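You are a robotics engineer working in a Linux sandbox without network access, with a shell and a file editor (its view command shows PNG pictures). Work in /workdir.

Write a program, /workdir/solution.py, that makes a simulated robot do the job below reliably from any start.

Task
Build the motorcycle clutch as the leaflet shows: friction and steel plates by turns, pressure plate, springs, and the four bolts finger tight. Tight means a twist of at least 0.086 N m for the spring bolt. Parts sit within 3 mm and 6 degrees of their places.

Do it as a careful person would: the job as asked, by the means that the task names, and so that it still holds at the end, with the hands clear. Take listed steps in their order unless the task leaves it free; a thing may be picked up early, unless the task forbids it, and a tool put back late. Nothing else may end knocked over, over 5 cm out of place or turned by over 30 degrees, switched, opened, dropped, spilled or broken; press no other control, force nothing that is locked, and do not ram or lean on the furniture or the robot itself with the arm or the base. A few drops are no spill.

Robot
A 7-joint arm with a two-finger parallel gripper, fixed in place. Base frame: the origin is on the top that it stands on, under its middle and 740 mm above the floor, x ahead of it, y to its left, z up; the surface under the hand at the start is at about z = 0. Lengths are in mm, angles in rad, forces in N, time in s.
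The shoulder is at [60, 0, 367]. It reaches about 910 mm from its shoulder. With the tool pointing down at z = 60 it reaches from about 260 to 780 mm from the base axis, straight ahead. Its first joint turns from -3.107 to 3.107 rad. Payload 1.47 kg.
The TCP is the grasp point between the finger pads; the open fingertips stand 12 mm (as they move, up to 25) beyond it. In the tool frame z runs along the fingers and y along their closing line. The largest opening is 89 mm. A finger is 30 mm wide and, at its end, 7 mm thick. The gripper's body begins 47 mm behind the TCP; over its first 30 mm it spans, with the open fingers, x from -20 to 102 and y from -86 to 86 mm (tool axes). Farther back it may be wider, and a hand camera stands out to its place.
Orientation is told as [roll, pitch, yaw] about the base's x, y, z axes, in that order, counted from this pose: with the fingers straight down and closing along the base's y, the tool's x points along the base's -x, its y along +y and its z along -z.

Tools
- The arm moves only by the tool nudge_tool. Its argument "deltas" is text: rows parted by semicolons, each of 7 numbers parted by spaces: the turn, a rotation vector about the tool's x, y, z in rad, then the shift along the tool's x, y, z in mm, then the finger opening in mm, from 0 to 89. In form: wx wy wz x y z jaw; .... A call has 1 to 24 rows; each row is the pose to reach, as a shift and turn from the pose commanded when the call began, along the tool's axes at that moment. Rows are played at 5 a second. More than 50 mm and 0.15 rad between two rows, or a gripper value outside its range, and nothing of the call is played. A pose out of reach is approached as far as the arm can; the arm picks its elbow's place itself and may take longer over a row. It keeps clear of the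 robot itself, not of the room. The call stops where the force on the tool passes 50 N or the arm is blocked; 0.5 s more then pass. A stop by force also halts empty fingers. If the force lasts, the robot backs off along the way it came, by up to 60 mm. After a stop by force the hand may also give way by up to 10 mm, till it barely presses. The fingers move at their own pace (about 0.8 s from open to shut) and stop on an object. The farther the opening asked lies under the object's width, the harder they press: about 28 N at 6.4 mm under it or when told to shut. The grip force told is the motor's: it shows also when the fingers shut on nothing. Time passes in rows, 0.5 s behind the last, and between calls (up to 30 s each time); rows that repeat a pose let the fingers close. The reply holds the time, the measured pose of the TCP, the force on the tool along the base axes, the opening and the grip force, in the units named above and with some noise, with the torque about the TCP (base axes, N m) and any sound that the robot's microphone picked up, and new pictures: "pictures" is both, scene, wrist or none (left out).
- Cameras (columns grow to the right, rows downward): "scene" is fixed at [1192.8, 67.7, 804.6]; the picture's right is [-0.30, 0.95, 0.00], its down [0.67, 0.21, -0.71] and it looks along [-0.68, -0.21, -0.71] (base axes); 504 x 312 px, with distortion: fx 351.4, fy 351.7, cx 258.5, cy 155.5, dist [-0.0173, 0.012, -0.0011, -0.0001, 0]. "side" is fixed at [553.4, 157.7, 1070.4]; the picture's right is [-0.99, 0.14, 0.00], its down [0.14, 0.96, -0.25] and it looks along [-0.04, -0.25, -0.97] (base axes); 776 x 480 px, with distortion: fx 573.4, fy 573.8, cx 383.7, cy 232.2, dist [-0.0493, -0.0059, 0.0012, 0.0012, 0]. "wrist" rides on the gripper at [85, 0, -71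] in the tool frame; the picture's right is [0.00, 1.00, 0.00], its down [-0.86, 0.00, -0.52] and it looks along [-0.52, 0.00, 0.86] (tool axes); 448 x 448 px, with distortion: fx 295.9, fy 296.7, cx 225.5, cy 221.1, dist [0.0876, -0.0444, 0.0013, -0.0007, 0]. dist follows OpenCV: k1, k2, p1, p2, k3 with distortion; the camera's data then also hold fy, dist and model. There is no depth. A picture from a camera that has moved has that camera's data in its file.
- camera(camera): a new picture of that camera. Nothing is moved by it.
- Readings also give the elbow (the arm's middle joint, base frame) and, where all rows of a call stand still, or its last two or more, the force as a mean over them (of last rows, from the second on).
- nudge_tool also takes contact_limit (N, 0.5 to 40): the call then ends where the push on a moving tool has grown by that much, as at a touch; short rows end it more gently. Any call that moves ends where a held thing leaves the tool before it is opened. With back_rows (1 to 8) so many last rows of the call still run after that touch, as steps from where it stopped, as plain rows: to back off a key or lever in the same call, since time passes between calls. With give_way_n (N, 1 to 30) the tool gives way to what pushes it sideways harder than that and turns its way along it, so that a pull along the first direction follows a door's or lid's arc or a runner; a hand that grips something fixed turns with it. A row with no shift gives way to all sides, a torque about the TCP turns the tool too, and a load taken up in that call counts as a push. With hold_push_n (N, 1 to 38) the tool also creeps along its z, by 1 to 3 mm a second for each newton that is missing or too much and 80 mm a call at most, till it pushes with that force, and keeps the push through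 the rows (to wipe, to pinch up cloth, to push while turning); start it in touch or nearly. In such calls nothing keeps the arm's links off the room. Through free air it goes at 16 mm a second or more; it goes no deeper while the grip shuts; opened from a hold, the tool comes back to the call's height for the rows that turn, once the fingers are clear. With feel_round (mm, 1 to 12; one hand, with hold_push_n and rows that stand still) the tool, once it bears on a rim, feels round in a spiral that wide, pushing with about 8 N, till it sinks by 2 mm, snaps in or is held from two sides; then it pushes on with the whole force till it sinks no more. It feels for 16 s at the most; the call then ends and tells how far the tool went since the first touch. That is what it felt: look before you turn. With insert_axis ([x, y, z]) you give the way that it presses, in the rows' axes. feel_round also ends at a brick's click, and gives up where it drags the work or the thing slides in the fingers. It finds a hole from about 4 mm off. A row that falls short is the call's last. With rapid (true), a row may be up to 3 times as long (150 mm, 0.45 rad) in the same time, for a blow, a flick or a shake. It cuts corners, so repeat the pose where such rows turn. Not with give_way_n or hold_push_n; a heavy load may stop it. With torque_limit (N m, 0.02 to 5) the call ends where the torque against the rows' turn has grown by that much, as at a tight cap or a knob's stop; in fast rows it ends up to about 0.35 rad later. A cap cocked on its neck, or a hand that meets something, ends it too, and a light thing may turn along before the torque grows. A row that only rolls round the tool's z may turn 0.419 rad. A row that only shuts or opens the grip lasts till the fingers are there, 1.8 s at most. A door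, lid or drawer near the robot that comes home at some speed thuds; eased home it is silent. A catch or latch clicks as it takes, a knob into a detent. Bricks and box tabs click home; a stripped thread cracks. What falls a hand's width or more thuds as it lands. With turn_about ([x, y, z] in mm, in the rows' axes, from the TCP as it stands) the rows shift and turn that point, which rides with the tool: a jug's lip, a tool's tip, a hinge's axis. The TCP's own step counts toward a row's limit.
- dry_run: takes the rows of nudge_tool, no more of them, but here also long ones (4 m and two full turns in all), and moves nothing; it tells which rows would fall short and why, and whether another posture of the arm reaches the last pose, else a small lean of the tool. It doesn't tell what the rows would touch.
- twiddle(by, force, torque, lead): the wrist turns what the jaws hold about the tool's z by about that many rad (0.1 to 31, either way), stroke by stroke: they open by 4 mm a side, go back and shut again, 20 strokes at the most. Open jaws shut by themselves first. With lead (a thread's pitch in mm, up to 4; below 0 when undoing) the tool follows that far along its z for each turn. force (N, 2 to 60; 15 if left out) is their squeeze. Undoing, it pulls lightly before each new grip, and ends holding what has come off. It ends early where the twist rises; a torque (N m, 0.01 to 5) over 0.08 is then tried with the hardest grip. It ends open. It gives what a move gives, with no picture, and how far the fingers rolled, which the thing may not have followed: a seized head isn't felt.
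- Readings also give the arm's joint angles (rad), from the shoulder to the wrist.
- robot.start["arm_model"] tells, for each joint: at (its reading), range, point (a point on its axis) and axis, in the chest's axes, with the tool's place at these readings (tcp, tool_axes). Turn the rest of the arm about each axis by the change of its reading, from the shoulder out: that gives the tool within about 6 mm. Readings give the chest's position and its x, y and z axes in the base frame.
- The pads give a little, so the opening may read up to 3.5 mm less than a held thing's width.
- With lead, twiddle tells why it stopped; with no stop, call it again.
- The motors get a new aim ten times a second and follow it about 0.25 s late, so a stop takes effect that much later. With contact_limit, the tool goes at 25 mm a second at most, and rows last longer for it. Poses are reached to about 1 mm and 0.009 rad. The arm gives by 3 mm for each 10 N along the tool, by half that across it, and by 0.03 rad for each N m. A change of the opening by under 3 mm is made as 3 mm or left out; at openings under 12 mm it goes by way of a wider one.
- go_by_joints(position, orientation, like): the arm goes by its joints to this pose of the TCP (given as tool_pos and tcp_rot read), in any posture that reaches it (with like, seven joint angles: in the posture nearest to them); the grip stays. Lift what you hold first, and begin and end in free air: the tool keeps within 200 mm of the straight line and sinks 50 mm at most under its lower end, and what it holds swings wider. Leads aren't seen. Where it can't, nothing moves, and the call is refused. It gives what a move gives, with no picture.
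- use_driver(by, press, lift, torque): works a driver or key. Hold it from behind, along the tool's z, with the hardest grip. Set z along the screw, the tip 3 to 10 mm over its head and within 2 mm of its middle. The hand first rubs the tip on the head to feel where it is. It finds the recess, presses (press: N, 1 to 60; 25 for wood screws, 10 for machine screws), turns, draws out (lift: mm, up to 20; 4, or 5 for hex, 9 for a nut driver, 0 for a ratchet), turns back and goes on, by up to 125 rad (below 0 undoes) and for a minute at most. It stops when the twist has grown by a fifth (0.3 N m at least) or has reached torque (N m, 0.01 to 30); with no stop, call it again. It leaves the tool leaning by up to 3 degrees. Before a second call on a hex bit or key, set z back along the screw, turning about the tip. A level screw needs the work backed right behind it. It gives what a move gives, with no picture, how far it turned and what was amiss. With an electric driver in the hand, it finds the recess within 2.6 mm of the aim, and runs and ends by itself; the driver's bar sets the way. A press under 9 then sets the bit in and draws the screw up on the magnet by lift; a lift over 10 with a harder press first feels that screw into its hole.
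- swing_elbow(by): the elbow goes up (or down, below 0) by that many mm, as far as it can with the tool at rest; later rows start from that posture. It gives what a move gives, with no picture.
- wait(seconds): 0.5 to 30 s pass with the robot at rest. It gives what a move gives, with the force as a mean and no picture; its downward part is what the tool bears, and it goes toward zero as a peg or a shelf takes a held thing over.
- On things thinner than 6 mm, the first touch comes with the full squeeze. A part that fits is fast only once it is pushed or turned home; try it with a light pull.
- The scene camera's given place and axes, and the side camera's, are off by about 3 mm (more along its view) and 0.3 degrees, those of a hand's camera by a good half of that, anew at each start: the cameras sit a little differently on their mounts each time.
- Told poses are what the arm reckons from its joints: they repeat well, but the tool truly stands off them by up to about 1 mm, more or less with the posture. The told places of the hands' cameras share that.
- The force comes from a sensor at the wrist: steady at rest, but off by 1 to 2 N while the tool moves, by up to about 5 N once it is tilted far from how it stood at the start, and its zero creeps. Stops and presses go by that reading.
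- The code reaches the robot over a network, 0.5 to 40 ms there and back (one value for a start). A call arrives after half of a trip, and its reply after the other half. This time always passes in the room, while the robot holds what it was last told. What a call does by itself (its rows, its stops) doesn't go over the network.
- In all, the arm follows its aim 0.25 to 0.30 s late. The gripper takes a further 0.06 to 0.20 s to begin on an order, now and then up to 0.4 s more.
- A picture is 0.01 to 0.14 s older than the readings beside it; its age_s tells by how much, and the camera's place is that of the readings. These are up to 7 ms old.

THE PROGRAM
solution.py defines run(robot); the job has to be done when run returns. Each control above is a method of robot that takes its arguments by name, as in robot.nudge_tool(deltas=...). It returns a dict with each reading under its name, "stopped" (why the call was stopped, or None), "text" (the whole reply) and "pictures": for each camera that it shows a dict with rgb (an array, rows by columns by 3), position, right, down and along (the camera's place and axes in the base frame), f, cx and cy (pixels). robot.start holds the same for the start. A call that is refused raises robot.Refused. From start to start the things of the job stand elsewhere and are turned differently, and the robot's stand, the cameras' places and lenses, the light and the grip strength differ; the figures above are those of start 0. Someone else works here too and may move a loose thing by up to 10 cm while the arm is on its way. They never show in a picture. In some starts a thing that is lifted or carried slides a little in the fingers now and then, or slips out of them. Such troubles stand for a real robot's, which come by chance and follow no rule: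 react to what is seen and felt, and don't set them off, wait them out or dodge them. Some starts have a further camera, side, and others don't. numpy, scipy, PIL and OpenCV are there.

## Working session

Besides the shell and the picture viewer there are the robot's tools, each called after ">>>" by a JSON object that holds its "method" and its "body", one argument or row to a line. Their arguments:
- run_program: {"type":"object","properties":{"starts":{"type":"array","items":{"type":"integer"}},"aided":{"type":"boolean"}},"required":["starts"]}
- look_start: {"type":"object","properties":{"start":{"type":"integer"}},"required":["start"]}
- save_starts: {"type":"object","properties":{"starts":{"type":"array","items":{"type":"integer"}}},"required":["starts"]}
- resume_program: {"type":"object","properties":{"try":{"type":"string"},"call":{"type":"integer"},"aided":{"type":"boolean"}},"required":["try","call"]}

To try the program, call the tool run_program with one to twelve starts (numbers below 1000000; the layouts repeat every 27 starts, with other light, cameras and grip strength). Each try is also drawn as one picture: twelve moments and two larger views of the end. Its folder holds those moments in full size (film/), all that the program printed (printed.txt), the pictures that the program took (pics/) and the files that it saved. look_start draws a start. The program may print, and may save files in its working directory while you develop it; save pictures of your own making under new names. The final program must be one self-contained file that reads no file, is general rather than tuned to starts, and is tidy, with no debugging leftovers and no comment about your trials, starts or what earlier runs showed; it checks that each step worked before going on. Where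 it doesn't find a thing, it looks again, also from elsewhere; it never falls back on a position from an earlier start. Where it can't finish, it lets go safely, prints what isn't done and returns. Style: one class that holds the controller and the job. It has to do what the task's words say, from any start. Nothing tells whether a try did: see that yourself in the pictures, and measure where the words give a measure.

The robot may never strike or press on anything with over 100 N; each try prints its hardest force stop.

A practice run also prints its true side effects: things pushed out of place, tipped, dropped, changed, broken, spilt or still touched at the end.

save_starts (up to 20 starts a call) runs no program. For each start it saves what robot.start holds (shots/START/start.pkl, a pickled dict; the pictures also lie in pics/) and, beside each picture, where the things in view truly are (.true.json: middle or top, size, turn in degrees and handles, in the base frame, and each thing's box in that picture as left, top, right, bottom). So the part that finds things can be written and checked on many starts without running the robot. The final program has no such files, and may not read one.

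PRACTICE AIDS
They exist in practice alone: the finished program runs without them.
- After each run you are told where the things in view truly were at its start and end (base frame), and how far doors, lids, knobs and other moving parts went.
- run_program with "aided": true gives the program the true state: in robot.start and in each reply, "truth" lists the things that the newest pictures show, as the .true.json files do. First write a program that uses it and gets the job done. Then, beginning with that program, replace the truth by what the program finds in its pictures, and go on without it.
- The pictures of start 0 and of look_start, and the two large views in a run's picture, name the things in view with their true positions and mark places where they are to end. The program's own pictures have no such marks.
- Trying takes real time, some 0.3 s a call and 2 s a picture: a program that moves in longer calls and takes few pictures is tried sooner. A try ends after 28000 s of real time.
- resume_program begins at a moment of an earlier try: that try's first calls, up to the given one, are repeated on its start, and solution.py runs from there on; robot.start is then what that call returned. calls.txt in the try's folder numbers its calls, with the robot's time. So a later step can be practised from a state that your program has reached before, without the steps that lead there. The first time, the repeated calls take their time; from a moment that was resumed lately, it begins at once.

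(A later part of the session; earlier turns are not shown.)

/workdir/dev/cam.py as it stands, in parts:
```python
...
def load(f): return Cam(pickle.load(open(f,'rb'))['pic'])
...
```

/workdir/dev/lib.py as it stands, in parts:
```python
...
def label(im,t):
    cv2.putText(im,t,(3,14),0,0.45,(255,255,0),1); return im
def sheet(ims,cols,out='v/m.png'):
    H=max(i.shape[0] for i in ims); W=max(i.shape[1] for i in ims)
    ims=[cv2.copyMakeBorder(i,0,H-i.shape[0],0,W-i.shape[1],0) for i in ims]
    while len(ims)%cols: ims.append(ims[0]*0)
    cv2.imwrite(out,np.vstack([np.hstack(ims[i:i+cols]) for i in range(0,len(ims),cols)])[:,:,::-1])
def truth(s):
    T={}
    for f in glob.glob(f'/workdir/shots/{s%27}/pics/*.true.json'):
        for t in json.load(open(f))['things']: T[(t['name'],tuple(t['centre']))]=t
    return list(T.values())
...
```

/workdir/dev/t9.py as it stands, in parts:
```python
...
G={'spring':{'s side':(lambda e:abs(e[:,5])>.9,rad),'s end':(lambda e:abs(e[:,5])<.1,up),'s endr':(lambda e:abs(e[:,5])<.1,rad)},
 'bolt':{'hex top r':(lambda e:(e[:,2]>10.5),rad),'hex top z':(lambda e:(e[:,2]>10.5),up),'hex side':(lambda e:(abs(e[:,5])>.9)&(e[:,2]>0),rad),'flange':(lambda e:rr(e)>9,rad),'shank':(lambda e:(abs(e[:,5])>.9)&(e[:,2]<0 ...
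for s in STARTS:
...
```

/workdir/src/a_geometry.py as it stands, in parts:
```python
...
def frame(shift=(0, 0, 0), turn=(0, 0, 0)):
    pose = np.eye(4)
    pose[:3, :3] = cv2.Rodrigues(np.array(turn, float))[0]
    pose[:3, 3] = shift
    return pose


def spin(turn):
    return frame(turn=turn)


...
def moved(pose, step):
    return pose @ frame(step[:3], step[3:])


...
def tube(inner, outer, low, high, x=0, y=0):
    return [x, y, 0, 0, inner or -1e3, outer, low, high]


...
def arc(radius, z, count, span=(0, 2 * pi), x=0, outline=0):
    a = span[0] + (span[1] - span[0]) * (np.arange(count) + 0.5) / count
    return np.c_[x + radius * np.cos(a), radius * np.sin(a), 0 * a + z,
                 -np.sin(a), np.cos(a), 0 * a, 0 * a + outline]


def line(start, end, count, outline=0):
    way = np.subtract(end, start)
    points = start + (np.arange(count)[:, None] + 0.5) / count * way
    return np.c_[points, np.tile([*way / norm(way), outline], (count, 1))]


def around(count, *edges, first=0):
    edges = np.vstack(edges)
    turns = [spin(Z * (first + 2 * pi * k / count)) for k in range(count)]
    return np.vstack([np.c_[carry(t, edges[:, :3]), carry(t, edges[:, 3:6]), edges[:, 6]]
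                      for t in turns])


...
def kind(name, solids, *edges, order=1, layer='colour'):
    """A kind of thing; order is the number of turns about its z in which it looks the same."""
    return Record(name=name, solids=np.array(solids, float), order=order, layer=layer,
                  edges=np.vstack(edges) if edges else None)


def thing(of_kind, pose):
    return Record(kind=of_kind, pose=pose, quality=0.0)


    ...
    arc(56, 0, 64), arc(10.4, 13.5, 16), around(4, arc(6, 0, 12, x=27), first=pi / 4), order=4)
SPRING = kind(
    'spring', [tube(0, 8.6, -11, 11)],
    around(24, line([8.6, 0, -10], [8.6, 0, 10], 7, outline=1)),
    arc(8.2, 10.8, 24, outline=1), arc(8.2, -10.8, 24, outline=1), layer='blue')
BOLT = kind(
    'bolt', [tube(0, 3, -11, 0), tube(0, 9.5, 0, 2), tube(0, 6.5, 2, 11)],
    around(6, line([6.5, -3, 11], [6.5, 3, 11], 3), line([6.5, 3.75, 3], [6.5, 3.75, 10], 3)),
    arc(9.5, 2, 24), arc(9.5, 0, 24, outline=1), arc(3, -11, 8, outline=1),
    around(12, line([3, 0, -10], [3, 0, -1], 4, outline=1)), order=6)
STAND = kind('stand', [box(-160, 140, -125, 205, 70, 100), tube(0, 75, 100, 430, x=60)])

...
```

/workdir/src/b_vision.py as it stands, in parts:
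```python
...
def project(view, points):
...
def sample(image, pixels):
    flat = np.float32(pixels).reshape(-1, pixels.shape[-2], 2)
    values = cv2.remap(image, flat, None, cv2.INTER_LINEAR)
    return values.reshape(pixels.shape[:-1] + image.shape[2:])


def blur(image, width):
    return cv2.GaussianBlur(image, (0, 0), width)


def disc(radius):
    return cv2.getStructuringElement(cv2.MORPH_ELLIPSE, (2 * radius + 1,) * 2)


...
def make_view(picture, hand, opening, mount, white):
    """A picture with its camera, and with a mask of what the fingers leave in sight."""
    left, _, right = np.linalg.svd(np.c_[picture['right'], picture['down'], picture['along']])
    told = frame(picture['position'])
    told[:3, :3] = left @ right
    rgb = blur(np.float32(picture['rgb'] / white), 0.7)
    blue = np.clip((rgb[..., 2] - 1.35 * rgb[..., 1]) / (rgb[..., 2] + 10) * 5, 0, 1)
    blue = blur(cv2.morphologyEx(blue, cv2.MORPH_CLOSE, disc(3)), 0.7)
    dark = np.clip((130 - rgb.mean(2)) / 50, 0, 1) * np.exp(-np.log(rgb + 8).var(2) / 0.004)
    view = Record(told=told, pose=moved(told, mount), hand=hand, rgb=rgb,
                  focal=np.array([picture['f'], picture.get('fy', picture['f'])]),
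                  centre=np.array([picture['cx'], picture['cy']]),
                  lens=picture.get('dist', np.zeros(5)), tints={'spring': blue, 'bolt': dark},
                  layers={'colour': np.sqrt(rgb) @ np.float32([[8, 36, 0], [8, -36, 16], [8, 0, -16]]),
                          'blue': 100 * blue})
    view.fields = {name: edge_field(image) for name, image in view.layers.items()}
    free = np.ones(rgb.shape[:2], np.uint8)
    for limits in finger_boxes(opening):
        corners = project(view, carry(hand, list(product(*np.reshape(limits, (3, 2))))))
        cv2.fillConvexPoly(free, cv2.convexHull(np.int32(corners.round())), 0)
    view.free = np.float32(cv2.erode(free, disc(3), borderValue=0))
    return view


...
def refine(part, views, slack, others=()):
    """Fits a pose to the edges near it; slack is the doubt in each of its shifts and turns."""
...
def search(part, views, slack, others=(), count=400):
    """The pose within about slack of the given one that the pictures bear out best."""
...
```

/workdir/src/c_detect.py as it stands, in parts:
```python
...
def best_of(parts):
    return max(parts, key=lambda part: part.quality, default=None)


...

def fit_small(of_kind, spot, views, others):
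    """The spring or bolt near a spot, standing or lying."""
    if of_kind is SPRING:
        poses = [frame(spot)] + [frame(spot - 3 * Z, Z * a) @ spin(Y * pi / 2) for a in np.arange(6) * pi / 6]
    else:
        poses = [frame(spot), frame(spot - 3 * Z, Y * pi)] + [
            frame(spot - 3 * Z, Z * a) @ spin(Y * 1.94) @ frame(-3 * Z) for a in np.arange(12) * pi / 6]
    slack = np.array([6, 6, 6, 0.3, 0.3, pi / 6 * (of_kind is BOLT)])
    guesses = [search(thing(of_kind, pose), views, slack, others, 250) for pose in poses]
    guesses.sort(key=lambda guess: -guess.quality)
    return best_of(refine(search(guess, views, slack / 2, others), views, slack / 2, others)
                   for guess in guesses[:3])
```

View /workdir/v/m.png

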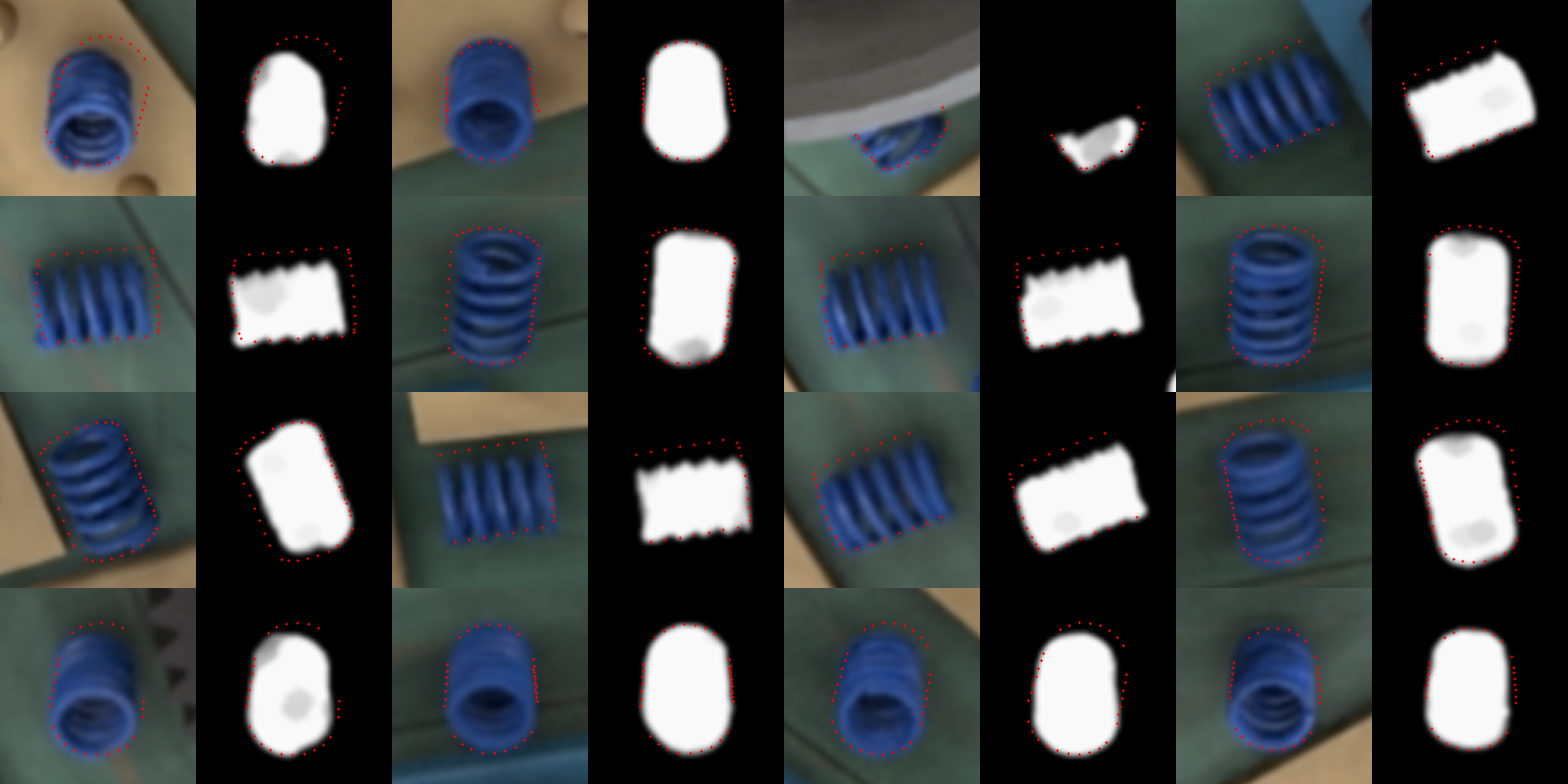

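```bash
cd /workdir; python3 - <<'EOF'
s=open('/workdir/src/b_vision.py').read()
a=s.index("    blue = np.clip("); b=s.index("    view.fields =")
s=s[:a]+'''    blueness = np.sqrt(rgb[..., 2]) - np.sqrt(rgb[..., 1])
    blueness = blur(cv2.morphologyEx(np.clip(blueness, -0.7, 2.6), cv2.MORPH_CLOSE, disc(4)), 0.7)
    blue = np.clip((rgb[..., 2] / (rgb[..., 1] + 5) - 1.35) * 4, 0, 1)
    dark = np.clip((130 - rgb.mean(2)) / 50, 0, 1) * np.exp(-np.log(rgb + 8).var(2) / 0.004)
    view = Record(told=told, pose=moved(told, mount), hand=hand, rgb=rgb,
                  focal=np.array([picture['f'], picture.get('fy', picture['f'])]),
                  centre=np.array([picture['cx'], picture['cy']]),
                  lens=picture.get('dist', np.zeros(5)), tints={'spring': blue, 'bolt': dark},
                  layers={'colour': np.sqrt(rgb) @ np.float32([[8, 36, 0], [8, -36, 16], [8, 0, -16]]),
                          'blue': 25 * blueness})
'''+s[b:]
open('/workdir/src/b_vision.py','w').write(s)
s=open('/workdir/src/a_geometry.py').read()
a=s.index("SPRING = kind("); b=s.index("STAND = kind")
s=s[:a]+'''SPRING = kind(
    'spring', [tube(0, 8.2, -10.6, 10.6)],
    around(36, line([8.2, 0, -9.5], [8.2, 0, 9.5], 6, outline=1)),
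    arc(7.9, 10.5, 24, outline=1), arc(7.9, -10.5, 24, outline=1), layer='blue')
BOLT = kind(
    'bolt', [tube(0, 2.8, -10.6, 0), tube(0, 9.4, 0, 2), tube(0, 6.2, 2, 11)],
    around(6, line([6.2, -3, 11], [6.2, 3, 11], 3), line([6.2, 3.6, 3], [6.2, 3.6, 10], 3)),
    arc(9.4, 2, 24), arc(9.4, 0, 24, outline=1), arc(2.8, -10.6, 8, outline=1),
    around(12, line([2.8, 0, -10], [2.8, 0, -1], 4, outline=1)), order=6)
'''+s[b:]
open('/workdir/src/a_geometry.py','w').write(s)
s=open('/workdir/src/c_detect.py').read()
a=s.index("def fit_small")
s=s[:a]+'''def fit_small(of_kind, spot, views, others):
    """The spring or bolt near a spot: standing, leaning or lying."""
    if of_kind is SPRING:
        attitudes = [(0, 0), *product([0.6], np.arange(4) / 2), *product([pi / 2], np.arange(6) / 6)]
    else:
        attitudes = [(0, 0), (pi, 0), *product([0.5], np.arange(6) / 3), *product([1.94], np.arange(12) / 6)]
    slack = np.array([6, 6, 6, 0.3, 0.3, pi / 6 * (of_kind is BOLT)])
    guesses = [search(thing(of_kind, frame(spot - 2 * Z, Z * pi * way) @ spin(Y * lean)), views, slack, others, 250)
               for lean, way in attitudes]
    guesses.sort(key=lambda guess: -guess.quality)
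    return best_of(refine(search(guess, views, slack / 2, others), views, slack / 2, others)
                   for guess in guesses[:4])
'''
open('/workdir/src/c_detect.py','w').write(s)
EOF
sed -i "s/e\[:,2\]<-10.5,up/e[:,2]<-10.4,up/" dev/t9.py; python3 dev/t9.py
```

```text
1 [[3, 3, 7], [5, 7, 1, 6]] 
3 [[3, 7, 8], [1, 3, 3, 3, 141, 250]] s0.66(-0.6 -1.7 1.2|2/0) s0.65(5.1 55.5 4.2|0/90) b0.53(0.0 -1.0 0.5|1/0) 
4 [[6, 6, 4, 6], [3, 3, 3, 230, 218, 157, 8, 145]] s0.60(0.6 -0.8 1.1|86/90) s0.61(0.3 -0.7 1.4|92/90) s0.59(0.4 -0.1 1.3|88/90) b0.39(0.4 -0.8 1.5|110/111) 
5 [[6, 3, 4, 6], [1, 2, 3, 3, 229, 185, 222]] s0.65(0.5 0.8 1.5|90/90) s0.64(0.1 1.3 0.7|1/0) b0.51(0.6 1.4 0.2|1/0) 
8 [[3, 3, 4, 5], [0, 0, 3, 274, 3, 219, 229, 165]] s0.67(0.1 -0.4 1.4|1/0) s0.66(0.0 0.1 0.9|2/0) b0.53(-0.4 0.1 -0.2|2/0) 
10 [[6, 6, 4], [1, 3, 3, 3, 215]] s0.65(0.0 -0.8 2.0|85/90) s0.64(-0.3 -0.6 1.2|90/90) b0.43(0.2 -0.4 0.0|2/0) 
13 [[4, 6, 6, 5], [3, 1, 0, 5, 231, 157, 217]] s0.67(-0.5 0.4 0.8|2/0) s0.67(-0.7 0.4 1.2|2/0) b0.36(-1.0 -0.0 0.3|1/0) 
17 [[6, 4, 6, 6], [1, 0, 0, 3, 253, 219, 220, 192]] s0.62(0.2 0.4 0.8|89/90) s0.67(0.6 0.2 0.5|1/0) b0.52(0.5 0.5 -0.1|2/0) 
20 [[3, 5, 6, 5], [3, 3, 8]] s0.64(-0.4 0.5 0.8|1/0) s0.67(0.3 0.8 0.4|1/0) b0.40(-0.5 -0.4 0.7|109/110) b0.37(0.3 -0.1 -0.1|1/0) 
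22 [[6, 6, 5, 9], [1, 3, 5, 230, 137, 10, 7]] s0.66(1.7 -1.4 0.6|2/0) s0.63(2.0 -0.9 2.3|91/90) s0.61(1.8 -0.8 0.7|91/90) s0.67(1.4 -0.6 0.3|1/0) b0.37(2.3 -0.2 1.3|110/111) b0.52(2.4 -0.5 0.2|1/0) 
23 [[3, 7, 6, 6], [2, 3, 3, 173, 8, 234]] s0.67(0.7 -0.3 1.0|0/0) s0.67(0.0 0.4 0.8|1/0) b0.39(0.5 0.1 0.1|1/0) b0.39(0.8 0.0 1.5|111/111) 
26 [[6, 4, 6, 6], [0, 4, 1, 4, 157]] s0.66(0.9 -1.0 1.0|2/0) s0.62(0.6 -0.5 0.8|88/90) s0.66(0.9 -0.5 0.5|0/0) b0.39(1.1 -0.5 0.2|1/0) b0.37(1.2 -0.5 0.6|28/28) 
s side     n=1248 q25 -0.27 med -0.08 q75 0.07
s end      n= 799 q25 -0.55 med -0.13 q75 0.11
s endr     n= 789 q25 -0.32 med -0.11 q75 0.05
hex top r  n= 402 q25 -0.34 med -0.20 q75 -0.04
hex top z  n= 344 q25 -0.32 med -0.01 q75 0.36
hex side   n= 213 q25 -0.38 med -0.14 q75 0.30
flange     n= 761 q25 -0.22 med -0.02 q75 0.27
shank      n=  58 q25 -0.16 med -0.07 q75 0.00
tip        n=  72 q25 -0.63 med -0.02 q75 0.76
0.6463577747344971
```

```bash
cd /workdir; sed -i 's/tube(0, 8.2, -10.6, 10.6)/tube(0, 8.1, -10.5, 10.5)/; s/line(\[8.2, 0, -9.5\], \[8.2, 0, 9.5\]/line([8.1, 0, -9.5], [8.1, 0, 9.5]/; s/arc(7.9, 10.5, 24, outline=1), arc(7.9, -10.5/arc(7.8, 10.4, 24, outline=1), arc(7.8, -10.4/; s/tube(0, 6.2, 2, 11)/tube(0, 6, 2, 11)/; s/line(\[6.2, -3, 11\], \[6.2, 3, 11\], 3), line(\[6.2, 3.6, 3\], \[6.2, 3.6, 10\], 3)/line([6, -3, 11], [6, 3, 11], 3), line([6, 3.5, 3], [6, 3.5, 10], 3)/' src/a_geometry.py
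cat > dev/t10.py <<'EOF'
exec(open('dev/lib.py').read())
ims=[]
for s in range(27):
    st=pickle.load(open(f'shots/{s}/start.pkl','rb')); T=truth(s)
    F=[t for t in T if t['name'][0]=='f']
    a=np.radians(np.median([round(t['yaw']/45)*45%360 for t in F]))+pi
    u=np.array([np.cos(a),np.sin(a),0]); v=np.array([-u[1],u[0],0])
    Fc=np.array([np.median([np.dot(t['centre'],d) for t in F]) for d in (u,v)]); B=(Fc[0]-262.5)*u+(Fc[1]-60)*v
    V=make_view(st['pictures']['scene'],frame(),89,np.zeros(6),np.ones(3))
    x,y=np.meshgrid(np.arange(-400,400,3.),np.arange(-330,280,3.)); im=np.clip(sample(V.rgb,project(V,B+x[...,None]*u+y[...,None]*v)),0,255).astype(np.uint8)
    for vv in (-100,-130): im[(vv+330)//3,::3]=(255,0,0)
    ims.append(label(im,str(s)))
    if s==3:
        for z in (100,200,300): print([project(V,[x,y,z]).round() for x,y in ((-110,150),(-100,130),(-120,140),(60,0))])
    if s<6: print(st['tool_pos'],st['tcp_rot'])
sheet(ims,7)
EOF
python3 dev/t10.py
```

```text
[210.7, -292.5, 296.5] [0.0, -0.002, 0.0]
[330.1, -330.8, 291.0] [0.0, 0.0, 0.0]
[417.2, -30.3, 331.0] [0.0, 0.0, -0.001]
[array([455., 100.]), array([448.,  97.]), array([455.,  97.]), array([378.,  89.])]
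[array([467.,  71.]), array([459.,  69.]), array([467.,  69.]), array([385.,  61.])]
[array([480.,  39.]), array([472.,  37.]), array([480.,  37.]), array([393.,  29.])]
[379.9, 374.6, 364.6] [0.0, 0.0, -0.002]
[454.0, -90.8, 302.3] [-0.002, 0.0, -0.001]
[453.8, -91.4, 364.2] [0.0, 0.0, 0.002]
```

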